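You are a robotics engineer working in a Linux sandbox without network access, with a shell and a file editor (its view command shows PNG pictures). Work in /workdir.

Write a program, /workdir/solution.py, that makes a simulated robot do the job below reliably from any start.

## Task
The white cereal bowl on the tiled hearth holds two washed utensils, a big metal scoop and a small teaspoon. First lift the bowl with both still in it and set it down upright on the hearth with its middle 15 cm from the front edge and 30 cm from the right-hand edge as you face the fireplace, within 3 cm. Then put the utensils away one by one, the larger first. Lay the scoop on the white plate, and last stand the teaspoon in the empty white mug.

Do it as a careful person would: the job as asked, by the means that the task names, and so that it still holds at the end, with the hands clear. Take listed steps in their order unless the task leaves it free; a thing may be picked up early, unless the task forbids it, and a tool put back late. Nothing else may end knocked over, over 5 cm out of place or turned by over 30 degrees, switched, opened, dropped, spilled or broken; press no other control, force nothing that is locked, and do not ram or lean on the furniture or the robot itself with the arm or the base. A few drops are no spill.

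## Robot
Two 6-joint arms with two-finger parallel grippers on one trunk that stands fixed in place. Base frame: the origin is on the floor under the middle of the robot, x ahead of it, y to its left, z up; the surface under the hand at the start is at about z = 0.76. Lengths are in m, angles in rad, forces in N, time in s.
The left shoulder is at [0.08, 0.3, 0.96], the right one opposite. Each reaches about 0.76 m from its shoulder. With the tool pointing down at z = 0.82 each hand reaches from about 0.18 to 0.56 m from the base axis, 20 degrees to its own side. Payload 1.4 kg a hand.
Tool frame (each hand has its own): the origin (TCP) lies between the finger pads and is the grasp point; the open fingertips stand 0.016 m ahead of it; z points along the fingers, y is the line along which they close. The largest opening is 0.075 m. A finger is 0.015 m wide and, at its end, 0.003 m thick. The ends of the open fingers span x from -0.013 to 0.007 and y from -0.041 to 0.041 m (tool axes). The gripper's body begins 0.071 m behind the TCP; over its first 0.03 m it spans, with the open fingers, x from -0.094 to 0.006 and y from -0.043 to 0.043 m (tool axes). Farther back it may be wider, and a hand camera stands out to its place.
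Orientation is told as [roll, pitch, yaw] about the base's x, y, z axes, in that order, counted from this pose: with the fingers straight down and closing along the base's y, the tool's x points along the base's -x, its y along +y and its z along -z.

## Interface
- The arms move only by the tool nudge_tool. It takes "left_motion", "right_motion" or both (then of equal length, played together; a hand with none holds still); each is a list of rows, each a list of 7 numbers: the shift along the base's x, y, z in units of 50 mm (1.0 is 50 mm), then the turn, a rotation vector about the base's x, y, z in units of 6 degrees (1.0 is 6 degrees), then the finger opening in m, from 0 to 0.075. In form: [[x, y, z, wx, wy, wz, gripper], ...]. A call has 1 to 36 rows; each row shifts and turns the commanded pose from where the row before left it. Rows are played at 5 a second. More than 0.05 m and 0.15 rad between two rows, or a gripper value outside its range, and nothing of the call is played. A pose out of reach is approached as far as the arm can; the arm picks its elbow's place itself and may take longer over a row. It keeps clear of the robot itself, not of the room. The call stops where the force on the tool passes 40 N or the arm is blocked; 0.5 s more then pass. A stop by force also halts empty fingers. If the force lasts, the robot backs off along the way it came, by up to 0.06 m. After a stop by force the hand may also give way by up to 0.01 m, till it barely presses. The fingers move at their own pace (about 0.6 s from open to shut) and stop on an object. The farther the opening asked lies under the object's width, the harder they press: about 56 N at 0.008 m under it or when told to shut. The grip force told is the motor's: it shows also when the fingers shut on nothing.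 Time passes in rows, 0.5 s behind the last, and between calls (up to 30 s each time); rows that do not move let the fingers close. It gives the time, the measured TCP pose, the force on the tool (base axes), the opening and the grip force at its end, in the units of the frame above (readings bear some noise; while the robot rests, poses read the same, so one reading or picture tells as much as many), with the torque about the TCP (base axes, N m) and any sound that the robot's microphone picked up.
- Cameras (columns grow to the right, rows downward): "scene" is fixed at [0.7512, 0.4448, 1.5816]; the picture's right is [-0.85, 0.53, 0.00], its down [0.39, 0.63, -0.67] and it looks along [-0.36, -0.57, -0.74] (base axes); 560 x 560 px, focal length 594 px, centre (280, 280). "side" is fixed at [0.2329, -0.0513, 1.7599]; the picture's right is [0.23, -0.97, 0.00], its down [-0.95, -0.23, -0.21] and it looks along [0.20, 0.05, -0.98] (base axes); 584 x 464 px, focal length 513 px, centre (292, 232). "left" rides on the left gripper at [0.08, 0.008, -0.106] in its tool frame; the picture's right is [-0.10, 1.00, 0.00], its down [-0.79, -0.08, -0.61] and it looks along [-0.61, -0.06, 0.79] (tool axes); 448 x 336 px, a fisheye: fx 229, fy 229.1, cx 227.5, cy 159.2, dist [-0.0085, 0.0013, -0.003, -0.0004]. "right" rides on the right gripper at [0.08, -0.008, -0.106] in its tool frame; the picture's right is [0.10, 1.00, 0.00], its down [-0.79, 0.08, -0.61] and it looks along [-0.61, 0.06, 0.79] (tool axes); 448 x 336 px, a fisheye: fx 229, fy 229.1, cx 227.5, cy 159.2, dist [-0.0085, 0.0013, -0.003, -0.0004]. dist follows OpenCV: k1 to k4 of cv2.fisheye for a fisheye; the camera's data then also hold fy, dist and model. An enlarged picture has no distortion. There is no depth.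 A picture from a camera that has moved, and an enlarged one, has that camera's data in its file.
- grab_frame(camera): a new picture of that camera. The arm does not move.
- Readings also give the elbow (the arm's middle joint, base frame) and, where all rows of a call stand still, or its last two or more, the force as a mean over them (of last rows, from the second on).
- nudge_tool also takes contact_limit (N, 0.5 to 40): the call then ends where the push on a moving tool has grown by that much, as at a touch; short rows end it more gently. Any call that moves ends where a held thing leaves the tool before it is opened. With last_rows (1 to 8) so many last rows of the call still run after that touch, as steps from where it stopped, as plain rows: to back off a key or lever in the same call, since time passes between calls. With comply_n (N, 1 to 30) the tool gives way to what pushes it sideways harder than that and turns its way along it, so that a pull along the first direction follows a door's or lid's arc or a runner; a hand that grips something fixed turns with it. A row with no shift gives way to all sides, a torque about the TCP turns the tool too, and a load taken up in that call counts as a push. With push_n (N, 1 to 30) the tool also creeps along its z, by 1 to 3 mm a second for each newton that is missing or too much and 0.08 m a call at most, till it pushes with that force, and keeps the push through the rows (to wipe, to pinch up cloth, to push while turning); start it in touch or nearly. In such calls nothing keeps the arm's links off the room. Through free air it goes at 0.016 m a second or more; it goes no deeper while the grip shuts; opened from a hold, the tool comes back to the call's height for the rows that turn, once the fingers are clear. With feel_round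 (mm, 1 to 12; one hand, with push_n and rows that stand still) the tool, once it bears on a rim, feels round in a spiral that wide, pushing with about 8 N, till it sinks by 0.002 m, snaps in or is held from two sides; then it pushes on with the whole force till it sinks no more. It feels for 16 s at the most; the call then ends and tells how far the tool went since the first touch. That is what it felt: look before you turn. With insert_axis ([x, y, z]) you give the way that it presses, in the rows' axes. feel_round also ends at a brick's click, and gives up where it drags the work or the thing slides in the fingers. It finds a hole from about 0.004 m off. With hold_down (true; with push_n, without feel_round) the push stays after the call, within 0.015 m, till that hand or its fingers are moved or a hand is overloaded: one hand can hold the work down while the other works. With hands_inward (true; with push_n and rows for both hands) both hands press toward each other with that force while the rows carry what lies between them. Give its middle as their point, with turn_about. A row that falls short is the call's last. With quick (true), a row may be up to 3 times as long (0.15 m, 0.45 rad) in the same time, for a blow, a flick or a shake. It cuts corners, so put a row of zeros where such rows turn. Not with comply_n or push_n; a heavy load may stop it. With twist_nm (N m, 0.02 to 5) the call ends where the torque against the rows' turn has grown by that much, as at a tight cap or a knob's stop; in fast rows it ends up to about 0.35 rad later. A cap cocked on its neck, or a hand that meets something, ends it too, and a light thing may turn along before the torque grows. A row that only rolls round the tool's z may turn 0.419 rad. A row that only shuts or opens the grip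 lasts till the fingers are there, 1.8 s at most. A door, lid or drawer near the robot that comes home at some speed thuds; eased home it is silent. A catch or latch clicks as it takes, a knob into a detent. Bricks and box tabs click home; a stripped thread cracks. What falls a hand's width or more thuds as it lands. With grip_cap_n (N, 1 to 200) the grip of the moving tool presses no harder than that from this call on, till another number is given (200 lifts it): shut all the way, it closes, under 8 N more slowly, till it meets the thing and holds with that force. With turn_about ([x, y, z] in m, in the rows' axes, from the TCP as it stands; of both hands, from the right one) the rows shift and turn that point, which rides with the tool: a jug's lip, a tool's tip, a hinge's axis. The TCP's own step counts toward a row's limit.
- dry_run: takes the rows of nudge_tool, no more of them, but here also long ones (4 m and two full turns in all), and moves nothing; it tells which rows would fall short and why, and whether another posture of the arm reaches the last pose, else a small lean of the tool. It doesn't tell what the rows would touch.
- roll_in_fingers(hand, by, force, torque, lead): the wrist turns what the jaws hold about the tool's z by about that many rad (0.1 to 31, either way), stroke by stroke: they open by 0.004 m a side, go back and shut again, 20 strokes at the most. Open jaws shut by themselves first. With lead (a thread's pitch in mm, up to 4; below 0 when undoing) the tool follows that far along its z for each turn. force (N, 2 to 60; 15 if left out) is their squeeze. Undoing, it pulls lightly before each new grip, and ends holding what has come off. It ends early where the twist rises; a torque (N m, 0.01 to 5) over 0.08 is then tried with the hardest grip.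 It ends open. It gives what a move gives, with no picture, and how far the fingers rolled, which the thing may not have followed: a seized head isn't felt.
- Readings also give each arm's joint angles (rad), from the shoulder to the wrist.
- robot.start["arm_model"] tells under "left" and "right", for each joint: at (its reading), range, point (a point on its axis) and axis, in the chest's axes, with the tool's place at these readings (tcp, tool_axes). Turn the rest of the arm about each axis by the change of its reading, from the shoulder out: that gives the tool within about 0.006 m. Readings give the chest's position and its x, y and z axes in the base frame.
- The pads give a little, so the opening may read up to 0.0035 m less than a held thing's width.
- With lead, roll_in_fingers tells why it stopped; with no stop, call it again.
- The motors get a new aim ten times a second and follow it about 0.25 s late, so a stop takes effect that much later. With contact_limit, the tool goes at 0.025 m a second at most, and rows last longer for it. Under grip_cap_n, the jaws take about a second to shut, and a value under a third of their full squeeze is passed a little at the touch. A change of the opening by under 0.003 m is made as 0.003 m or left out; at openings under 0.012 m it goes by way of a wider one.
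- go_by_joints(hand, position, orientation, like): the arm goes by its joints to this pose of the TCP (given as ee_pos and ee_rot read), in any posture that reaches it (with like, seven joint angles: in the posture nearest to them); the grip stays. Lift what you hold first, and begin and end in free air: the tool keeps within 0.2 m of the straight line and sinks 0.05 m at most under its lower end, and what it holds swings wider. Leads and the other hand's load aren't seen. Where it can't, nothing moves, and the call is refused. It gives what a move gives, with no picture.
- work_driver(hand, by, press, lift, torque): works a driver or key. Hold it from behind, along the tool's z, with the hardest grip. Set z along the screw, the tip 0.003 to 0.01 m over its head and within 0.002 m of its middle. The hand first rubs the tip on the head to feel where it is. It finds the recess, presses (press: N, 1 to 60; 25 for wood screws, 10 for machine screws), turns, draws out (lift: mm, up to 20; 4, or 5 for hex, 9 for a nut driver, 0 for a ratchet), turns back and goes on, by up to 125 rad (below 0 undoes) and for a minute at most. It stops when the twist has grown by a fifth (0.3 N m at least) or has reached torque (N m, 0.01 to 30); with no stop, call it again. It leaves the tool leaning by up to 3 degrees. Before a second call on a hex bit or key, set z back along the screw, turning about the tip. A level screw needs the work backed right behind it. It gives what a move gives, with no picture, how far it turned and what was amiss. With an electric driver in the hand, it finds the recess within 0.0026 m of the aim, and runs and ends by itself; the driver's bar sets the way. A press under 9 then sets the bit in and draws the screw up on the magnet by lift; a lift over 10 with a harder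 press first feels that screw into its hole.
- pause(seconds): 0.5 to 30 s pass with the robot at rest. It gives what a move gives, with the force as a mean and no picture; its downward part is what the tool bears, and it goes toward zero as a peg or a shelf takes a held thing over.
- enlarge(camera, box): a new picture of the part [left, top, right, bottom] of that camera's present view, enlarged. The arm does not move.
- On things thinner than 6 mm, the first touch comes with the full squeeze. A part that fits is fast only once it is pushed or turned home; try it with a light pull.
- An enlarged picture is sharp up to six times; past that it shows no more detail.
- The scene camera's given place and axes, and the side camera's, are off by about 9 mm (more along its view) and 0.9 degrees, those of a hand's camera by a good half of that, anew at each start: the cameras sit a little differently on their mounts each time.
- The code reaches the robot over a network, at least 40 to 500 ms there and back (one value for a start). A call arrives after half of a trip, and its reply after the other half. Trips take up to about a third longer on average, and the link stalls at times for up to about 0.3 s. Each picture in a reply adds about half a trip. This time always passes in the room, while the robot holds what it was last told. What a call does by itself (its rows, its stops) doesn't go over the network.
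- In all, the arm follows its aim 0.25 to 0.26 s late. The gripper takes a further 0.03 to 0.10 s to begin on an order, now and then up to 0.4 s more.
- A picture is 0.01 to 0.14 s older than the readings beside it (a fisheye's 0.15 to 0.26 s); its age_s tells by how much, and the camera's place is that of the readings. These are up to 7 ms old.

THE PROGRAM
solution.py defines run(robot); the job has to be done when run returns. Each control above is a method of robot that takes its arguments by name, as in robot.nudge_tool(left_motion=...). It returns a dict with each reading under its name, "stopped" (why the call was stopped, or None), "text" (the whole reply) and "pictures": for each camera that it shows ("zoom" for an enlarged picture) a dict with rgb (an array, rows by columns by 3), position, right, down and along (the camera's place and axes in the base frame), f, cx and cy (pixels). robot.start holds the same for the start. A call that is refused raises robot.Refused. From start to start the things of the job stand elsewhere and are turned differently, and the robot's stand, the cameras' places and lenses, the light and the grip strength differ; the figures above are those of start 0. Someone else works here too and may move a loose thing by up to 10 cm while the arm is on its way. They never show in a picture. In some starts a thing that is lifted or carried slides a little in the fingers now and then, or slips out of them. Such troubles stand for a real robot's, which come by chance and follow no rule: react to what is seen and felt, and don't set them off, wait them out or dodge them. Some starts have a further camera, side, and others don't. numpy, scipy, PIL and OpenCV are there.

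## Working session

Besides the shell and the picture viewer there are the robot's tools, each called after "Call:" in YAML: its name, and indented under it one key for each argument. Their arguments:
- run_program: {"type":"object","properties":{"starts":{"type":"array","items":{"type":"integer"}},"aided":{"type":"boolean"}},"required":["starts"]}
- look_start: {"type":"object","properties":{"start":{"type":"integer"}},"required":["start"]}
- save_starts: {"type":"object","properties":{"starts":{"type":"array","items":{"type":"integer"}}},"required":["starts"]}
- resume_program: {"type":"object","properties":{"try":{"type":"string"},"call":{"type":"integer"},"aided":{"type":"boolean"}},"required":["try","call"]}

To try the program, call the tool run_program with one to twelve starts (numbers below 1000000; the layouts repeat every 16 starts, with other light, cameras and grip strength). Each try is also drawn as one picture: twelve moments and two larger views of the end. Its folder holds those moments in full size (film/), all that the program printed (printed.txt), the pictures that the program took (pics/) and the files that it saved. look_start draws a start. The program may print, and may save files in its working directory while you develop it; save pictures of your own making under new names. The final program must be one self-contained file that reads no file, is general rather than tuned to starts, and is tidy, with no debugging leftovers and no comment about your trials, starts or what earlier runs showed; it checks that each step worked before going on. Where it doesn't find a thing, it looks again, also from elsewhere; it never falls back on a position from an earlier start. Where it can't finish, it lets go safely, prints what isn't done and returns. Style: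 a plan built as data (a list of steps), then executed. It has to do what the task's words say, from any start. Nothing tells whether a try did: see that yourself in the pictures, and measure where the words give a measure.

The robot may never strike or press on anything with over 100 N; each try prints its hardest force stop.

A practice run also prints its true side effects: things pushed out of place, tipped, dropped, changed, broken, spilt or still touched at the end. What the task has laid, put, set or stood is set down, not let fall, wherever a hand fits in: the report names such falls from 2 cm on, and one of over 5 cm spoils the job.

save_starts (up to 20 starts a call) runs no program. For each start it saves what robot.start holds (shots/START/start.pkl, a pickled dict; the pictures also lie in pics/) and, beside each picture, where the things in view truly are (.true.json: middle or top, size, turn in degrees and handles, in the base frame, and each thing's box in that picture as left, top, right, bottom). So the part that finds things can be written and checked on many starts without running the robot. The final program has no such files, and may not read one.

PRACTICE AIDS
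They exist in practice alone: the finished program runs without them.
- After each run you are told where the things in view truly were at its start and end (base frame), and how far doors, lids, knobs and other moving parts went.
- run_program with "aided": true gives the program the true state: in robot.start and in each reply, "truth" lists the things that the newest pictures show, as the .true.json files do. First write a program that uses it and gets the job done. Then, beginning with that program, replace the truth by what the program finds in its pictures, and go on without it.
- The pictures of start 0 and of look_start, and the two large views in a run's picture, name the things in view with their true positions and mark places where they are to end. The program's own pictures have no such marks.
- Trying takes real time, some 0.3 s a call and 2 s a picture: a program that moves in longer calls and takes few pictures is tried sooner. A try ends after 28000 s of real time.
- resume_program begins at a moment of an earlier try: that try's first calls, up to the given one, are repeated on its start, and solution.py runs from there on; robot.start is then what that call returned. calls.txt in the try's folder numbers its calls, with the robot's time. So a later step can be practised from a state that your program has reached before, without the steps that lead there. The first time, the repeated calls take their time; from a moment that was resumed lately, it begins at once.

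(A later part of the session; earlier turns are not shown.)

```bash
cd /workdir && echo "_NO_SIDE=True; _MOST_PICS=220" > /tmp/y.py; cat dbg.py /tmp/y.py > /tmp/x.py; python build.py /tmp/x.py; cat dbg.py; cat lg.sh; cat src/l_watch.py
```

```text
# ---- development logging only
import pickle, time as _time, traceback as _tb, functools as _ft
_NAMES=dict(bowl='cereal bowl',scoop='popcorn scoop',spoon='teaspoon',mug='mug',plate='side plate',glass='tumbler',shaker='salt shaker')
_MOST_PICS=170
class _Cap(Exception): pass
class Tap:
    def __init__(s,robot):
        s.r=robot; s.start=robot.start; s.truth={}; s.log=[]; s.views={}; s.alive=[]; s.n=0; s.pics=0; s.f=open('log.txt','w'); s.last=robot.start; s._t(robot.start); s.Refused=robot.Refused; s.depth=0
    def _t(s,r):
        for t in r.get('truth') or []: s.truth[t['name']]=t
    def __getattr__(s,name):
        def call(**k):
            if s.pics>_MOST_PICS: raise _Cap('picture cap')
            r=getattr(s.r,name)(**k); s.n+=1; s._t(r); s.pics+=len(r.get('pictures') or {})
            if 'left_ee_pos' in r: s.last=r
            if r.get('stopped'): s.say('STOP',r['stopped'])
            snd=[l for l in r.get('text','').split('\n') if 'sound' in l.lower() or 'heard' in l.lower()]
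            if snd: s.say('SOUND',snd)
            return r
        return call
    def say(s,*a):
        with np.printoptions(precision=3,suppress=True,linewidth=200): print(f"[{s.n} t={s.last.get('time',0):.0f}]"+' '*s.depth,*a,file=s.f,flush=True)
    def ids(s,views):
        out=[]
        for v in views:
            if not hasattr(v,'_id'):
                v._id=len(s.views); s.views[v._id]=dict(rgb=cv2.imencode('.png',v.rgb.astype(np.uint8))[1],focal=v.focal,centre=v.centre,fisheye=v.fisheye,camera=v.camera,n=s.n,truth=dict(s.truth))
            s.views[v._id].update(pose=v.pose,hidden=np.packbits(v.hidden>0.5),placed=v.placed); out.append(v._id)
        return out
    def keep(s,tag,views,**k):
        s.log.append(dict(tag=tag,n=s.n,truth=dict(s.truth),views=s.ids(views),**k)); return len(s.log)-1
    def close(s): pickle.dump(dict(log=s.log,views=s.views),open('log.pkl','wb'))
    def world(s):
        t=s.truth.get('hearth front strip'); w=getattr(s,'worker',None)
        if t is None or w is None or w.sight.tiles is None: return None
        a=np.radians(t['yaw']+90); u=np.array([np.cos(a),np.sin(a)]); v=np.array([-u[1],u[0]]); o=np.array(t['top'][:2])-0.145*u-0.95*v
        G=pose(turn(a*UP),[o[0],o[1],0.76])@pose(np.eye(3),[0.1125,0.1055,0])
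        return same_tiles(w.sight.tiles,G)@inverse(G)
    def err(s,name,at):
        W=s.world(); t=s.truth.get(_NAMES[name])
        if W is None or t is None or 'centre' not in t: return ''
        c=carry(W,np.array([t['centre']]))[0]; m=carry(at,SHAPES[name].middle[None])[0]
        yaw=wrapped(np.arctan2(at[1,0],at[0,0])-np.arctan2(W[1,0],W[0,0])-t['yaw']*DEG)/DEG
        return 'ERR(%.0f %.0f %.0f)'%tuple((m-c)*1000)+(f' yaw{yaw:.0f}' if name in ('scoop','spoon','mug') else '')
_T=None; _NO_SIDE=False
def _brief(at):
    return '(%.3f %.3f %.3f'%tuple(at[:3,3])+' hd%.0f dip%.0f up%.2f)'%(np.arctan2(at[1,0],at[0,0])/DEG,-np.arcsin(at[2,0])/DEG,at[2,2])
def _finder(fn):
    @_ft.wraps(fn)
    def f(*a):
        t=_time.process_time(); r=fn(*a); t=_time.process_time()-t
        name,rest=(a[0],a[1:]) if isinstance(a[0],str) else ('spoon',a)
        k=_T.keep(fn.__name__,rest[0],name=name,things=dict(rest[1]),args=rest[2:],at=r.at,W=_T.world(),result=(r.score,r.seen,r.agrees),second=r.second)
        _T.say(f'#{k} {fn.__name__} {name} v{_T.ids(rest[0])} sc{r.score:.2f} seen{r.seen:.2f} ag{r.agrees:.2f} 2nd{r.second:.2f}',_brief(r.at),_T.err(name,r.at),f'{t:.0f}s'*(t>3))
        return r
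    return f
find_standing,find_lying,find_held,find_in_mug,find_fallen=map(_finder,(find_standing,find_lying,find_held,find_in_mug,find_fallen))
_fh=find_hearth
def find_hearth(views,tiles):
    h,p=_fh(views,tiles); W=_T.world(); e=''
    if W is not None:
        t=_T.truth['hearth front strip']; a=np.radians(t['yaw']+90); u=np.array([np.cos(a),np.sin(a)]); v=np.array([-u[1],u[0]]); o=np.array(t['top'][:2])-0.145*u-0.95*v
        e=step_between(np.eye(4),inverse(W@pose(turn(a*UP),[o[0],o[1],0.76]))@h)
    k=_T.keep('hearth',views,hearth=h,tiles=tiles,things=dict(_T.worker.room.things),W=W); _T.say(f'#{k} hearth',_brief(h),p,e); return h,p
_pt=place_on_things
def place_on_things(view,things):
    r=_pt(view,things); _T.say('place_on_things',None if r is None else step_between(view.pose,r)); return r
_ph=Sight._place_hand
def _place_hand(self,view,arm):
    e=arm.camera; d=arm.doubt(); _ph(self,view,arm); _T.say('hand view',_T.ids([view]),arm.side,'placed' if view.placed else 'NOT PLACED',f'doubt{d/DEG:.1f}',step_between(e,view.pose)*np.repeat([1000,1/DEG],3))
Sight._place_hand=_place_hand
_play=Arm.play
def _logged_play(self,aims):
    before=self.read; stop=_play(self,aims); r=self.robot.last
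    _T.log.append(dict(tag='play',n=_T.n,side=self.side,aims=aims,before=before,read=self.read,tool=self.tool,q=r[self.side+'_joint angles'],force=r[self.side+'_contact_force'],load=dict(self.load),bearing=self.bearing,width=self.width,stop=stop,views=[]))
    if self.load or stop: _T.say('play',len(aims),'tool',self.tool[:3,3],'F',np.round(r[self.side+'_contact_force'],1),'w%.4f'%self.width,*(('lag',sizes(step_between(self.read,self.aim))) if 'bowl' in self.load else ()))
    return stop
Arm.play=_logged_play
_reach=Arm.reach
def _lreach(self,tool,*a,**k):
    s=_reach(self,tool,*a,**k); _T.say('reach miss',step_between(tool,self.tool)*np.repeat([1000,1/DEG],3),'F',np.round(_T.last[self.side+'_contact_force'],1)); return s
Arm.reach=_lreach
_sf=Arm.set_fingers
def _lsf(self,*o):
    _sf(self,*o); _T.say('fingers',o[-1],'w%.4f'%self.width)
Arm.set_fingers=_lsf
def _show(x):
    if isinstance(x,Errand): return x.thing
    if isinstance(x,Arm): return x.side
    if isinstance(x,Way):
        return f'Way({x.arm.side} cost{x.cost:.2f} grasp{x.grasp[:3,3].round(3)} place{_brief(x.place)})'
    if isinstance(x,(str,bool,int,float)) or x is None: return str(x)
    if isinstance(x,np.ndarray) and x.shape==(4,4): return str(x[:3,3].round(3))
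    if isinstance(x,np.ndarray) and x.ndim==1: return str(x.round(3))
    if isinstance(x,list): return str([y for y in x if isinstance(y,str)])
    if isinstance(x,tuple): return ' '.join(_show(y) for y in x if isinstance(y,float))
    return '.'
def _trace(cls,name):
    fn=getattr(cls,name)
    def f(self,*a):
        t=_time.process_time(); _T.say('>',name,*map(_show,a)); _T.depth+=1
        if name in ('choose','take','bring','set_down'): _T.keep(name,[],things=dict(self.room.things),hearth=self.room.hearth,clutter=np.float16(self.room.clutter) if name=='choose' else None,arms={s:{k:v for k,v in vars(x).items() if k not in('robot','link')} for s,x in self.arms.items()})
        try: r=fn(self,*a)
        except Trouble as e:
            _T.depth-=1; _T.say('! TROUBLE in',name,e); raise
        _T.depth-=1; t=_time.process_time()-t
        if name in ('choose','take','look_round'): _T.say('<',name,_show(r),f'{t:.0f}s')
        return r
    setattr(cls,name,f)
for _n in ('survey','take_stock','search','peer','choose','take','look_round','bring','set_down','let_go','unburden','run_errand','park'):
    if hasattr(Worker,_n): _trace(Worker,_n)
_route=Watcher.route
def _lroute(self,arm,start,end,load):
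    t=_time.process_time(); p,c=_route(self,arm,start,end,load); t=_time.process_time()-t
    _T.say('route',arm.side,end[:3,3],f'cost{c:.2f} top{p[:,2,3].max():.3f}',f'{t:.0f}s'*(t>2)); return p,c
Watcher.route=_lroute
_wi=Worker.__init__
def _lwi(self,robot): _wi(self,robot); _T.worker=self
Worker.__init__=_lwi
_run=run
def run(robot):
    global _T
    _T=Tap(robot)
    if _NO_SIDE: _T.start=dict(_T.start,pictures={k:v for k,v in _T.start['pictures'].items() if k!='side'})
    try: _run(_T)
    except Exception:
        _T.say(_tb.format_exc()); print(_tb.format_exc()[-700:])
    finally:
        _T.say('END pics',_T.pics,'cpu',_time.process_time(),'MB',__import__('resource').getrusage(0).ru_maxrss//1024); _T.close()
#!/bin/bash
grep -v "find_standing\|hand view\|route \|> park\|play \|> look_round\|> let_go\|reach miss\|< look_round \[\]\|> choose\|> take \|> run_err\|TROUBLE in run\|< take\|place_on\|> unburden" runs/$1/log.txt | sed 's/^\[\([0-9]*\) t=[0-9]*\] */\1 /; s/find_//' | cut -c1-${2:-150}

# ----------------------------------------------------------------------------- keeping track of things

# Poses of the left hand (place, azimuth, lean, roll); the right hand's are their mirror images.
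RAISED = (0.42, 0.3, 0.98), 0, 0.12, 0
SURVEY = [((0.58, 0.28, 1.05), 0, 0.6, 1.8), ((0.56, 0.1, 1.05), -0.4, 0.65, -1.8)]
PARKED = (0.28, 0.55, 0.98), 0.9, 0.3, 0
LABELS = {"bowl": "bowl", "plate": "plate", "mug": "mug", "scoop": "scoop", "spoon": "teaspoon"}
# The least score and agreement of a sighting that can be believed.
CONVINCING = {"bowl": (0.07, 0.36), "plate": (0.1, 0.45), "mug": (0.12, 0.45), "glass": (0.08, 0.33),
              "shaker": (0.17, 0.42), "scoop": (0.17, 0.48), "spoon": (0.14, 0.55)}
CONVINCING_HELD = {"bowl": (0.04, 0.36), "scoop": (0.1, 0.45), "spoon": (0.08, 0.45)}
SECOND_VIEW = 0.09  # one view doesn't tell how far off a thing is: another has to bear out this much of it
IN_REACH = (0.75, 0), 0.6  # middle and half the side of the square in which things are looked for


class Trouble(Exception):
    """Something is not as a step needs it."""


def hand_pose(arm, place, azimuth, lean, roll):
    sign = 1 if arm.side == "left" else -1
    return tool_pose(np.multiply(place, [1, sign, 1]), sign * azimuth, lean, sign * roll)


class Watcher:
    """Finds the hearth and the things on it, and keeps the room up to date."""

    def __init__(self, robot):
        self.robot = robot
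        self.arms = {side: Arm(robot, side) for side in ("left", "right")}
        self.sight, self.room = Sight(robot, self.arms), Room()
        self.bowl_fell, self.witnesses = False, {name: [] for name in UTENSILS}

    def other_balls(self, arm):
        other = next(other for other in self.arms.values() if other is not arm)
        return other.balls(other.tool, WIDE)

    def route(self, arm, start, end, load):
        finder = level_route if "bowl" in load else free_route
        return finder(arm, self.room.having(**dict.fromkeys(load)), start, end, load, self.other_balls(arm))

    def travel(self, arm, tool):
        path, cost = self.route(arm, arm.tool, tool, arm.load)
        if cost >= BARRED:
            raise Trouble("there is no clear way for the arm")
        stop = arm.follow(path, STEADY if "bowl" in arm.load else EASY if arm.load else BRISK)
        if stop and not arm.load:
            raise Trouble(stop)

    def park(self, arm):
        """Take an empty hand out of the way; if it is hemmed in, straight up first."""
        home = hand_pose(arm, *PARKED)
        for _ in range(4):
            try:
                if arm.miss(home) > 0.04:
                    self.travel(arm, home)
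                return
            except Trouble:
                arm.follow(line(arm.tool, shifted(arm.tool, 0.04 * UP)), STEADY)

    def peer(self, point, turns=0):
        """A picture of a point from an empty hand's camera close by, in a list; turns picks another side."""
        azimuth, lean, roll, far = combinations(SPINS[6:19], np.arange(0, 1.1, 0.2), np.arange(-6, 7) * 0.3,
                                                [0.22, 0.3]).T
        axes = tool_pose(np.zeros(3), azimuth, lean, roll)
        options = []
        for arm in (arm for arm in self.arms.values() if not arm.load):
            cameras, spare = axes @ arm.mount, self.other_balls(arm)
            rays = cameras[:, :3, :3] @ unit([0, -0.33, 1])
            tools = shifted(axes, point - far[:, None] * rays - cameras[:, :3, 3])
            costs = 2 * rays[:, 2] + 0.1 * np.abs(roll) + far + 0.8 * bool(turns) * rays @ heading(2.1 * turns)
            for ahead in np.linspace(0.05, 0.2, 6):
                gaps = np.linalg.norm((point - ahead * rays)[:, None] - spare[:, :3], axis=-1) - spare[:, 3]
                costs += 30 * np.maximum(0.035 - gaps.min(1), 0)
            costs += BARRED * ((arm.margin(tools) < 0.15) | (self.room.arm_gaps(arm, tools, WIDE, spare) < 0.04))
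            options.append((costs.min(), tools[costs.argmin()], arm))
        cost, tool, arm = min(options, key=lambda option: option[0])
        if cost > BARRED / 2:
            return []
        arm.opening, views = WIDE, []
        with contextlib.suppress(Trouble):
            self.travel(arm, tool)
            views.append(self.sight.view(arm.side))
        self.park(arm)
        return views

    def believe(self, name, sighting):
        convincing = sighting.beats(*CONVINCING[name])
        if convincing:
            self.room = self.room.having(**{name: sighting.at})
        return convincing

    def discover(self, name, views):
        """Look for a standing thing all over the hearth."""
        sighting = find_standing(name, views, self.room.things, *IN_REACH)
        plain = sighting.score > 2 * CONVINCING[name][0]
        if plain:
            self.room = self.room.having(**{name: sighting.at})
        return plain

    def survey(self):
        """Look over the hearth with every camera: for its corner, the crockery and whatever else is there."""
        views = []
        self.sight.anchor(self.robot.start["pictures"])
        for arm in self.arms.values():
            arm.opening = WIDE
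            if arm.tool[2, 3] < RAISED[0][2] - 0.03:
                arm.follow(line(arm.tool, shifted(arm.tool, (0, 0, 0.06))), BRISK)
            self.travel(arm, hand_pose(arm, *RAISED))
            if not self.sight.fixed and not self.sight.anchor(self.sight.fresh_pictures()):
                raise Trouble("no fixed camera shows the hearth's tiles")
            own = [self.sight.view(arm.side)]
            for spot in SURVEY:
                self.travel(arm, hand_pose(arm, *spot))
                own.append(self.sight.view(arm.side))
            arm.fingers = finger_shift(own, arm.mount, arm.width)
            views += [self.sight.mask(view) for view in own if view.placed]
            self.park(arm)
        overview = self.sight.overview()
        views += overview
        for name in CROCKERY:
            if not any(self.discover(name, views + (self.peer(np.r_[spot, LEVEL + 0.1]) if spot else []))
                       for spot in (None, (0.5, 0.3), (0.65, 0), (0.5, -0.3))):
                raise Trouble(f"the {name} is not to be seen")
        self.discover("shaker", views)
        self.discover("glass", overview)  # it shows too faintly to the hands' cameras
        bowl = self.room.middle("bowl")
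        self.locate_utensil("scoop", self.sight.close_ups(bowl, 0.15), bowl, 0.06)
        for turns in range(3):
            hearth, plainness = find_hearth(views, self.sight.tiles)
            self.room.clutter = find_clutter(views, self.room.things, self.sight.tiles, hearth)
            if plainness.min() > 1.0:
                self.room.hearth = hearth
                return
            views += self.peer(carry(hearth, np.array([[0.12, 0.05 + 0.05 * turns, 0.05]]))[0], turns)
        raise Trouble("the hearth's edges are not plain to see")

    def locate_crockery(self, name, views):
        """Bring a standing thing's place up to date. True if it was found, None if its place is hidden."""
        things = self.room.things
        find = find_fallen if name == "bowl" and self.bowl_fell else find_standing
        sighting = find(name, views, things, things[name][:3, 3], 0.01)
        if sighting.agrees > 0.6 and self.believe(name, sighting):
            return True
        farther = find(name, views, things, things[name][:3, 3], 0.22)
        if farther.score > max(sighting.score + 0.05, 1.5 * CONVINCING[name][0]) and self.believe(name, farther):
            move = farther.at[:3, 3] - things[name][:3, 3]
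            riders = [rider for rider in UTENSILS if name in CROCKERY
                      and self.room.having(**{name: things[name]}).within(rider, name)]
            self.room = self.room.having(**{rider: shifted(things[rider], move) for rider in riders})
            return True
        return self.believe(name, sighting) or (None if sighting.seen < 0.25 else False)

    def sight_utensil(self, name, views, middle, radius):
        things = self.room.things
        sightings = [find_lying(name, views, things, middle, radius, self.room.hearth)]
        if name == "spoon" and np.linalg.norm((things["mug"][:3, 3] - middle)[:2]) < radius + 0.04:
            sightings.append(find_in_mug(views, things))
        return max(sightings, key=lambda sighting: sighting.score)

    def locate_utensil(self, name, views, middle, radius, second=0.0):
        """Bring a utensil's pose up to date. True if it was found, and borne out so far by a second view."""
        sighting = self.sight_utensil(name, views, middle, radius) if views else None
        if not sighting or sighting.second < second or not self.believe(name, sighting):
            return False
        self.witnesses[name] = views
        return True

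    def search(self, name, overview):
        """Look for a utensil that isn't plain to see where it was: round about, then from a hand."""
        last = self.room.middle(name if name in self.room.things else "bowl")
        spots = [last] + [self.room.things[other][:3, 3] for other in ("bowl", "mug", "plate")]
        for turns, spot in enumerate(spots):
            views = self.peer(spot, turns)
            if self.locate_utensil(name, views + self.sight.close_ups(spot, 0.15), spot, 0.06):
                return
            if turns == 0 or np.linalg.norm(spot - last) > 0.12:
                hint = self.sight_utensil(name, views + (self.sight.close_ups(spot, 0.32) or overview), spot, 0.25)
                spot = carry(hint.at, SHAPES[name].middle[None])[0]
                if self.locate_utensil(name, self.peer(spot) + self.sight.close_ups(spot, 0.15), spot, 0.04):
                    return
        raise Trouble(f"the {LABELS[name]} is not to be seen")

    def take_stock(self):
        """With the hands parked, see where everything is now."""
        overview = self.sight.overview()
        for name in self.room.things.keys() & set(BYSTANDERS):
            self.locate_crockery(name, overview)
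        for name in CROCKERY:
            middle = self.room.middle(name)
            if (name != "bowl" or not self.bowl_fell) and self.locate_crockery(name, overview):
                continue
            if not any(self.locate_crockery(name, overview + self.peer(middle, turns)) for turns in range(3)):
                raise Trouble(f"the {name} is not to be seen")
        seen_at, views = np.zeros(3), []
        for name in UTENSILS:
            middle = self.room.middle(name if name in self.room.things else "bowl")
            if np.linalg.norm(middle - seen_at) > 0.06:
                seen_at, views = middle, self.sight.close_ups(middle, 0.15)
            is_next = self.room.within("scoop", "plate") == (name == "spoon")
            found = self.locate_utensil(name, views, middle, 0.05, SECOND_VIEW * is_next)
            if not found and not (name == "spoon" and self.room.within("scoop", "bowl")):  # it can hide there
                self.search(name, overview)
```

Call:
run_program:
  starts: [28,30,31,23,12,14]
  aided: true

```text
start 28: the program ran to its end; ended at 560 s after 158 calls; force stops 0; side effects: none; picture: runs/035_start28/film.png
truly, at the start (base frame, m): cereal bowl middle [0.54, -0.07, 0.794], turned -90.0 degrees; hearth front strip top [0.395, 0.35, 0.76], turned -90.0 degrees; popcorn scoop middle [0.565, -0.074, 0.841], turned -77.0 degrees; side plate middle [0.478, 0.18, 0.77], turned -121.0 degrees; teaspoon middle [0.54, -0.071, 0.824], turned -90.0 degrees; mug middle [0.288, -0.116, 0.807], turned 106.0 degrees; salt shaker middle [0.52, -0.21, 0.804], turned -90.0 degrees; tumbler middle [0.61, -0.35, 0.806], turned -90.0 degrees; popcorn bowl middle [0.715, 0.487, 0.825], turned -90.0 degrees
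truly, at the end (base frame, m): cereal bowl middle [0.401, -0.303, 0.794], turned -25.0 degrees; hearth front strip top [0.395, 0.35, 0.76], turned -90.0 degrees; popcorn scoop middle [0.498, 0.161, 0.788], turned -42.0 degrees; side plate middle [0.478, 0.18, 0.77], turned -121.0 degrees; teaspoon middle [0.281, -0.151, 0.83], turned 40.0 degrees; mug middle [0.288, -0.116, 0.807], turned 106.0 degrees; tumbler middle [0.61, -0.35, 0.806], turned -90.0 degrees
truly, parts that move: cassette slot flap turns from 0 (shut) to 90 (open) degrees: -0 at the start, -0 to -0 on the way, -0 at the end; selector sixth input button slides from 0 (shut) to 3 (open) mm: -0 at the start, -0 to -0 on the way, -0 at the end; selector fifth input button slides from 0 (shut) to 3 (open) mm: -0 at the start, -0 to -0 on the way, -0 at the end; orange can ring pull turns from 0 (shut) to 100 (open) degrees: -0 at the start, -0 to -0 on the way, -0 at the end; recorder stop button slides from 0 (shut) to 2 (open) mm: -0 at the start, -0 to -0 on the way, -0 at the end; recorder fast forward button slides from 0 (shut) to 2 (open) mm: -0 at the start, -0 to -0 on the way, -0 at the end; sound switch slides from 0 (shut) to 7 (open) mm: 0 at the start, 0 to 0 on the way, 0 at the end; recorder play button slides from 0 (shut) to 2 (open) mm: -0 at the start, -0 to -0 on the way, -0 at the end
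Trouble: the bowl doesn't come up with the fingers.
Trouble: the teaspoon is not to be seen.
All done.

start 30: the program ran to its end; ended at 338 s after 121 calls; force stops 0; side effects: none; picture: runs/035_start30/film.png
truly, at the start (base frame, m): cereal bowl middle [0.66, 0.015, 0.794], turned -90.0 degrees; hearth front strip top [0.445, 0.4, 0.76], turned -90.0 degrees; popcorn scoop middle [0.685, 0.011, 0.841], turned -77.0 degrees; side plate middle [0.425, 0.187, 0.77], turned 88.0 degrees; teaspoon middle [0.66, 0.014, 0.824], turned -90.0 degrees; mug middle [0.41, -0.01, 0.807], turned -48.0 degrees; tumbler middle [0.66, -0.3, 0.806], turned -90.0 degrees; salt shaker middle [0.64, -0.125, 0.804], turned -90.0 degrees; popcorn bowl middle [0.765, 0.537, 0.825], turned -90.0 degrees
truly, at the end (base frame, m): cereal bowl middle [0.45, -0.25, 0.794], turned -76.0 degrees; hearth front strip top [0.445, 0.4, 0.76], turned -90.0 degrees; popcorn scoop middle [0.446, 0.172, 0.79], turned -43.0 degrees; side plate middle [0.425, 0.187, 0.77], turned 88.0 degrees; teaspoon middle [0.384, 0.023, 0.832], turned -64.0 degrees; mug middle [0.41, -0.01, 0.807], turned -48.0 degrees
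truly, parts that move: orange can ring pull turns from 0 (shut) to 100 (open) degrees: -0 at the start, -0 to -0 on the way, -0 at the end
All done.

start 31: the program ran to its end; ended at 346 s after 126 calls; force stops 0; side effects: none; picture: runs/035_start31/film.png
truly, at the start (base frame, m): cereal bowl middle [0.669, 0.03, 0.794], turned -90.0 degrees; hearth front strip top [0.495, 0.45, 0.76], turned -90.0 degrees; popcorn scoop middle [0.694, 0.026, 0.841], turned -77.0 degrees; side plate middle [0.539, 0.282, 0.77], turned -136.0 degrees; teaspoon middle [0.669, 0.029, 0.824], turned -90.0 degrees; mug middle [0.403, 0.008, 0.807], turned -97.0 degrees; salt shaker middle [0.649, -0.11, 0.804], turned -90.0 degrees; tumbler middle [0.71, -0.25, 0.806], turned -90.0 degrees
truly, at the end (base frame, m): cereal bowl middle [0.499, -0.197, 0.794], turned -148.0 degrees; hearth front strip top [0.495, 0.45, 0.76], turned -90.0 degrees; popcorn scoop middle [0.516, 0.27, 0.79], turned -138.0 degrees; side plate middle [0.539, 0.282, 0.77], turned -136.0 degrees; teaspoon middle [0.412, 0.043, 0.831], turned -110.0 degrees; mug middle [0.403, 0.008, 0.807], turned -97.0 degrees
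truly, parts that move: orange can ring pull turns from 0 (shut) to 100 (open) degrees: -0 at the start, -0 to -0 on the way, -0 at the end
All done.

start 23: the program ran to its end; ended at 447 s after 136 calls; force stops 0; side effects: none; picture: runs/035_start23/film.png
truly, at the start (base frame, m): cereal bowl middle [0.66, -0.082, 0.794], turned -90.0 degrees; hearth front strip top [0.445, 0.4, 0.76], turned -90.0 degrees; popcorn scoop middle [0.685, -0.085, 0.841], turned -77.0 degrees; side plate middle [0.419, 0.161, 0.77], turned 47.0 degrees; teaspoon middle [0.66, -0.083, 0.824], turned -90.0 degrees; mug middle [0.489, -0.095, 0.807], turned 97.0 degrees; salt shaker middle [0.64, -0.222, 0.804], turned -90.0 degrees; tumbler middle [0.66, -0.3, 0.806], turned -90.0 degrees; popcorn bowl middle [0.765, 0.537, 0.825], turned -90.0 degrees
truly, at the end (base frame, m): cereal bowl middle [0.449, -0.25, 0.794], turned -28.0 degrees; hearth front strip top [0.445, 0.4, 0.76], turned -90.0 degrees; popcorn scoop middle [0.442, 0.153, 0.79], turned -29.0 degrees; side plate middle [0.419, 0.161, 0.77], turned 47.0 degrees; teaspoon middle [0.506, -0.132, 0.832], turned 121.0 degrees; mug middle [0.489, -0.095, 0.807], turned 97.0 degrees
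truly, parts that move: orange can ring pull turns from 0 (shut) to 100 (open) degrees: -0 at the start, -0 to -0 on the way, -0 at the end
All done.

start 12: the program ran to its end; ended at 313 s after 119 calls; force stops 0; side effects: none; picture: runs/035_start12/film.png
truly, at the start (base frame, m): cereal bowl middle [0.54, -0.07, 0.794], turned -90.0 degrees; hearth front strip top [0.395, 0.35, 0.76], turned -90.0 degrees; popcorn scoop middle [0.565, -0.074, 0.841], turned -77.0 degrees; side plate middle [0.478, 0.18, 0.77], turned -121.0 degrees; teaspoon middle [0.54, -0.071, 0.824], turned -90.0 degrees; mug middle [0.288, -0.116, 0.807], turned 106.0 degrees; salt shaker middle [0.52, -0.21, 0.804], turned -90.0 degrees; tumbler middle [0.61, -0.35, 0.806], turned -90.0 degrees; popcorn bowl middle [0.715, 0.487, 0.825], turned -90.0 degrees
truly, at the end (base frame, m): cereal bowl middle [0.399, -0.3, 0.794], turned 165.0 degrees; hearth front strip top [0.395, 0.35, 0.76], turned -90.0 degrees; popcorn scoop middle [0.462, 0.158, 0.789], turned -120.0 degrees; side plate middle [0.478, 0.18, 0.77], turned -121.0 degrees; teaspoon middle [0.298, -0.116, 0.829], turned -115.0 degrees; mug middle [0.288, -0.116, 0.807], turned 106.0 degrees; tumbler middle [0.61, -0.35, 0.806], turned -90.0 degrees
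truly, parts that move: orange can ring pull turns from 0 (shut) to 100 (open) degrees: -0 at the start, -0 to -0 on the way, -0 at the end; cassette slot flap turns from 0 (shut) to 90 (open) degrees: -0 at the start, -0 to -0 on the way, -0 at the end; selector sixth input button slides from 0 (shut) to 3 (open) mm: -0 at the start, -0 to -0 on the way, -0 at the end; recorder stop button slides from 0 (shut) to 2 (open) mm: -0 at the start, -0 to -0 on the way, -0 at the end; recorder fast forward button slides from 0 (shut) to 2 (open) mm: -0 at the start, -0 to -0 on the way, -0 at the end; recorder counter reset button slides from 0 (shut) to 2 (open) mm: -0 at the start, -0 to -0 on the way, -0 at the end; recorder play button slides from 0 (shut) to 2 (open) mm: -0 at the start, -0 to -0 on the way, -0 at the end
All done.

start 14: the program ran to its end; ended at 361 s after 115 calls; force stops 0; side effects: none; picture: runs/035_start14/film.png
truly, at the start (base frame, m): cereal bowl middle [0.66, 0.015, 0.794], turned -90.0 degrees; hearth front strip top [0.445, 0.4, 0.76], turned -90.0 degrees; popcorn scoop middle [0.685, 0.011, 0.841], turned -77.0 degrees; side plate middle [0.425, 0.187, 0.77], turned 88.0 degrees; teaspoon middle [0.66, 0.014, 0.824], turned -90.0 degrees; mug middle [0.41, -0.01, 0.807], turned -48.0 degrees; tumbler middle [0.66, -0.3, 0.806], turned -90.0 degrees; salt shaker middle [0.64, -0.125, 0.804], turned -90.0 degrees; popcorn bowl middle [0.765, 0.537, 0.825], turned -90.0 degrees
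truly, at the end (base frame, m): cereal bowl middle [0.453, -0.25, 0.794], turned -81.0 degrees; hearth front strip top [0.445, 0.4, 0.76], turned -90.0 degrees; popcorn scoop middle [0.445, 0.173, 0.79], turned -44.0 degrees; side plate middle [0.425, 0.187, 0.77], turned 88.0 degrees; teaspoon middle [0.418, 0.002, 0.831], turned -175.0 degrees; mug middle [0.41, -0.01, 0.807], turned -48.0 degrees
truly, parts that move: orange can ring pull turns from 0 (shut) to 100 (open) degrees: -0 at the start, -0 to -0 on the way, -0 at the end
All done.
```

```bash
cd /workdir && ./lg.sh 035_start28 | head -150; for s in 30 31 23 12 14; do tail -1 runs/035_start$s/log.txt; done
```

```text
0 > survey
18 #15 lying scoop v[7] sc0.32 seen0.78 ag0.74 2nd0.00 (0.574 -0.099 0.823 hd-75 dip4 up0.92) ERR(-11 3 -17) yaw1 4s
18 #16 hearth (0.271 -0.609 0.760 hd1 dip-0 up1.00) [2.959 1.006] [-0.002  0.002  0.     0.     0.     0.   ]
18 > take_stock
20 #22 lying scoop v[9] sc0.33 seen0.75 ag0.81 2nd0.00 (0.579 -0.101 0.833 hd-77 dip5 up0.98) ERR(-4 2 -7) yaw-1 
20 > search scoop []
20 > peer [ 0.567 -0.077  0.824] 0
24 #25 lying scoop v[10, 11] sc0.50 seen1.35 ag0.63 2nd0.25 (0.582 -0.101 0.840 hd-76 dip2 up0.98) ERR(-2 1 -1) yaw0 7s
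24 #26 lying spoon v[9] sc0.14 seen0.25 ag0.86 2nd0.00 (0.546 -0.079 0.816 hd-85 dip-8 up0.98) ERR(-8 -1 -8) yaw4 
24 < choose Way(right cost2.12 grasp[-0.062 -0.03   0.057] place(0.416 -0.307 0.760 hd76 dip-0 up1.00)) 15s
32 fingers 0.0 w0.0117
34 ! TROUBLE in take the bowl doesn't come up with the fingers
35 fingers 0.04 w0.0394
37 > take_stock
39 #44 lying scoop v[15] sc0.34 seen0.82 ag0.77 2nd0.00 (0.589 -0.099 0.844 hd-61 dip1 up0.99) ERR(1 1 4) yaw1 
39 > search scoop []
39 > peer [ 0.577 -0.079  0.84 ] 0
43 #47 lying scoop v[16, 17] sc0.51 seen1.43 ag0.62 2nd0.29 (0.587 -0.098 0.838 hd-62 dip1 up0.99) ERR(-2 2 -2) yaw0 7s
43 #48 lying spoon v[15] sc0.12 seen0.22 ag0.80 2nd0.00 (0.533 -0.074 0.822 hd-80 dip10 up-0.88) ERR(-8 1 -4) yaw2 
43 < choose Way(right cost2.26 grasp[-0.067 -0.019  0.058] place(0.416 -0.307 0.760 hd61 dip-0 up1.00)) 17s
51 fingers 0.0 w0.0121
52 > bring bowl right [ 0.4   -0.375  0.818]
55 #59 held bowl v[21, 20] sc0.24 seen0.53 ag0.78 2nd0.14 (0.543 -0.082 0.781 hd-1 dip-1 up1.00) ERR(-2 -2 -2) 
60 #67 held bowl v[24, 23] sc0.21 seen0.57 ag0.63 2nd0.11 (0.417 -0.298 0.797 hd60 dip-2 up1.00) ERR(-1 -0 -1) 
60 > set_down bowl right [ 0.398 -0.377  0.82 ]
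65 fingers 0.04 w0.0402
67 > take_stock
69 #83 lying scoop v[27] sc0.34 seen0.82 ag0.72 2nd0.00 (0.457 -0.289 0.833 hd-5 dip4 up0.98) ERR(-6 0 -6) yaw-0 
69 > search scoop []
69 > peer [ 0.436 -0.282  0.836] 0
73 #86 lying scoop v[28, 29] sc0.47 seen1.54 ag0.54 2nd0.28 (0.460 -0.287 0.839 hd-4 dip3 up0.99) ERR(-4 2 -1) yaw1 7s
73 #87 lying spoon v[27] sc0.14 seen0.23 ag0.91 2nd0.00 (0.398 -0.317 0.807 hd-28 dip15 up-0.96) ERR(-18 -4 -17) yaw-5 3s
73 < choose Way(right cost1.40 grasp[0.065 0.    0.   ] place(0.515 0.140 0.796 hd-45 dip-6 up0.99)) 0s
76 #92 lying scoop v[31, 30] sc0.36 seen0.92 ag0.63 2nd0.19 (0.460 -0.288 0.839 hd-4 dip-1 up0.99) ERR(-4 1 -2) yaw1 5s
84 fingers 0.0 w0.0211
85 > bring scoop right [0.561 0.095 0.803]
88 #102 held scoop v[33, 32] sc0.29 seen0.78 ag0.59 2nd0.14 (0.462 -0.288 0.876 hd-4 dip-1 up0.99) ERR(-4 1 -2) yaw0 
92 #108 held scoop v[36, 35] sc0.34 seen0.67 ag0.76 2nd0.13 (0.514 0.134 0.836 hd-45 dip-4 up1.00) ERR(-3 1 -2) yaw-1 
92 > set_down scoop right [0.559 0.097 0.804]
97 fingers 0.045 w0.0452
99 > take_stock
101 #126 lying scoop v[39] sc0.34 seen0.73 ag0.79 2nd0.00 (0.521 0.141 0.788 hd-42 dip-2 up0.96) ERR(-3 3 -2) yaw-1 
102 #127 lying spoon v[40] sc0.32 seen0.70 ag0.81 2nd0.00 (0.410 -0.314 0.819 hd-24 dip4 up0.97) ERR(-6 -1 -5) yaw-1 
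102 > search spoon []
102 > peer [ 0.422 -0.309  0.814] 0
106 #130 lying spoon v[41, 42] sc0.68 seen1.42 ag0.77 2nd0.41 (0.413 -0.313 0.824 hd-23 dip4 up0.97) ERR(-3 0 0) yaw-0 
106 < choose Way(right cost0.44 grasp[-0.045  0.     0.003] place(0.304 -0.145 0.839 hd-90 dip90 up0.00)) 0s
109 #135 lying spoon v[44, 43] sc0.60 seen1.15 ag0.80 2nd0.33 (0.412 -0.314 0.822 hd-22 dip2 up0.97) ERR(-4 -1 -2) yaw1 
114 fingers 0.0 w0.0062
116 > bring spoon right [ 0.304 -0.148  0.884]
119 #143 held spoon v[46, 45] sc0.18 seen0.54 ag0.64 2nd0.02 (0.413 -0.307 0.870 hd-15 dip-2 up0.90) ERR(18 1 17) yaw9 
123 #149 held spoon v[49, 48] sc0.09 seen0.42 ag0.67 2nd0.02 (0.294 -0.122 0.950 hd106 dip60 up-0.43) ERR(-10 5 -12) yaw22 
123 > peer [ 0.294 -0.122  0.95 ] 0
126 #157 held spoon v[49, 48, 51] sc0.23 seen0.82 ag0.52 2nd0.18 (0.301 -0.120 0.950 hd85 dip59 up-0.51) ERR(-5 6 -12) yaw11 
130 #164 held spoon v[53, 52] sc0.08 seen0.45 ag0.45 2nd0.00 (0.301 -0.147 0.945 hd91 dip73 up-0.27) ERR(-7 5 -11) yaw27 
130 > peer [ 0.301 -0.147  0.945] 0
133 #172 held spoon v[53, 52, 55] sc0.09 seen0.81 ag0.43 2nd0.08 (0.299 -0.152 0.950 hd83 dip77 up0.06) ERR(-11 1 -6) yaw19 
133 > peer [ 0.301 -0.147  0.945] 1
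136 #181 held spoon v[53, 52, 55, 56] sc0.17 seen1.29 ag0.40 2nd0.14 (0.305 -0.154 0.953 hd64 dip77 up0.09) ERR(-5 -1 -3) yaw0 3s
136 > peer [ 0.301 -0.147  0.945] 2
139 #190 held spoon v[53, 52, 55, 56, 57] sc0.18 seen1.64 ag0.37 2nd0.17 (0.307 -0.152 0.954 hd69 dip76 up-0.09) ERR(-3 1 -2) yaw5 5s
139 < look_round ['spoon'] 25s
139 ! TROUBLE in bring the teaspoon is not to be seen
139 > bring spoon right
142 #198 held spoon v[59, 58] sc0.06 seen0.47 ag0.51 2nd0.00 (0.302 -0.152 0.948 hd87 dip77 up-0.03) ERR(-8 0 -8) yaw23 
143 #199 lying spoon v[59, 58, 60] sc0.46 seen0.72 ag0.91 2nd0.30 (0.293 -0.198 0.786 hd66 dip-23 up0.68) ERR(-17 -46 -170) yaw2 10s
143 #200 in_mug spoon v[59, 58, 60] sc0.18 seen0.95 ag0.42 2nd0.18 (0.276 -0.126 0.827 hd34 dip59 up0.26) ERR(-34 27 -129) yaw-30 
143 ! TROUBLE in look_round the teaspoon is out of the fingers
143 ! TROUBLE in bring the teaspoon is out of the fingers
144 SOUND ['heard: thud']
144 fingers 0.03 w0.0300
146 > take_stock
148 #208 lying scoop v[62] sc0.35 seen0.72 ag0.80 2nd0.00 (0.524 0.140 0.791 hd-41 dip-4 up0.97) ERR(-1 1 1) yaw0 
149 #209 lying spoon v[63] sc0.24 seen0.36 ag0.91 2nd0.00 (0.293 -0.197 0.787 hd65 dip-24 up0.69) ERR(-2 -35 -43) yaw24 4s
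149 #210 in_mug spoon v[63] sc0.21 seen0.43 ag0.87 2nd0.00 (0.298 -0.163 0.831 hd39 dip60 up0.24) ERR(2 -1 1) yaw-2 
149 > search spoon []
149 > peer [ 0.293 -0.198  0.786] 0
153 #213 lying spoon v[64, 65] sc0.27 seen0.87 ag0.57 2nd0.21 (0.299 -0.187 0.793 hd69 dip-20 up0.73) ERR(3 -25 -37) yaw28 7s
153 #214 in_mug spoon v[64, 65] sc0.29 seen0.94 ag0.53 2nd0.18 (0.294 -0.164 0.830 hd43 dip59 up0.51) ERR(-2 -2 -0) yaw2 
154 #215 lying spoon v[64, 66] sc0.28 seen0.85 ag0.59 2nd0.21 (0.299 -0.186 0.794 hd69 dip-21 up0.71) ERR(3 -24 -36) yaw28 24s
154 #216 in_mug spoon v[64, 66] sc0.30 seen0.90 ag0.53 2nd0.17 (0.294 -0.164 0.829 hd42 dip60 up0.49) ERR(-2 -2 -1) yaw1 
154 > peer [ 0.294 -0.164  0.829]
158 #219 lying spoon v[67, 68] sc0.30 seen0.77 ag0.61 2nd0.21 (0.297 -0.180 0.792 hd67 dip-23 up0.72) ERR(1 -18 -38) yaw26 5s
158 #220 in_mug spoon v[67, 68] sc0.39 seen0.97 ag0.67 2nd0.27 (0.292 -0.164 0.829 hd44 dip61 up0.48) ERR(-4 -2 -1) yaw3 
158 END pics 70 cpu 211.101664844 MB 326
[121 t=338] END pics 51 cpu 109.271506826 MB 328
[126 t=346] END pics 52 cpu 101.651521372 MB 327
[136 t=447] END pics 58 cpu 201.191597896 MB 323
[119 t=313] END pics 50 cpu 98.657746919 MB 323
[115 t=360] END pics 50 cpu 90.03966616 MB 326
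```

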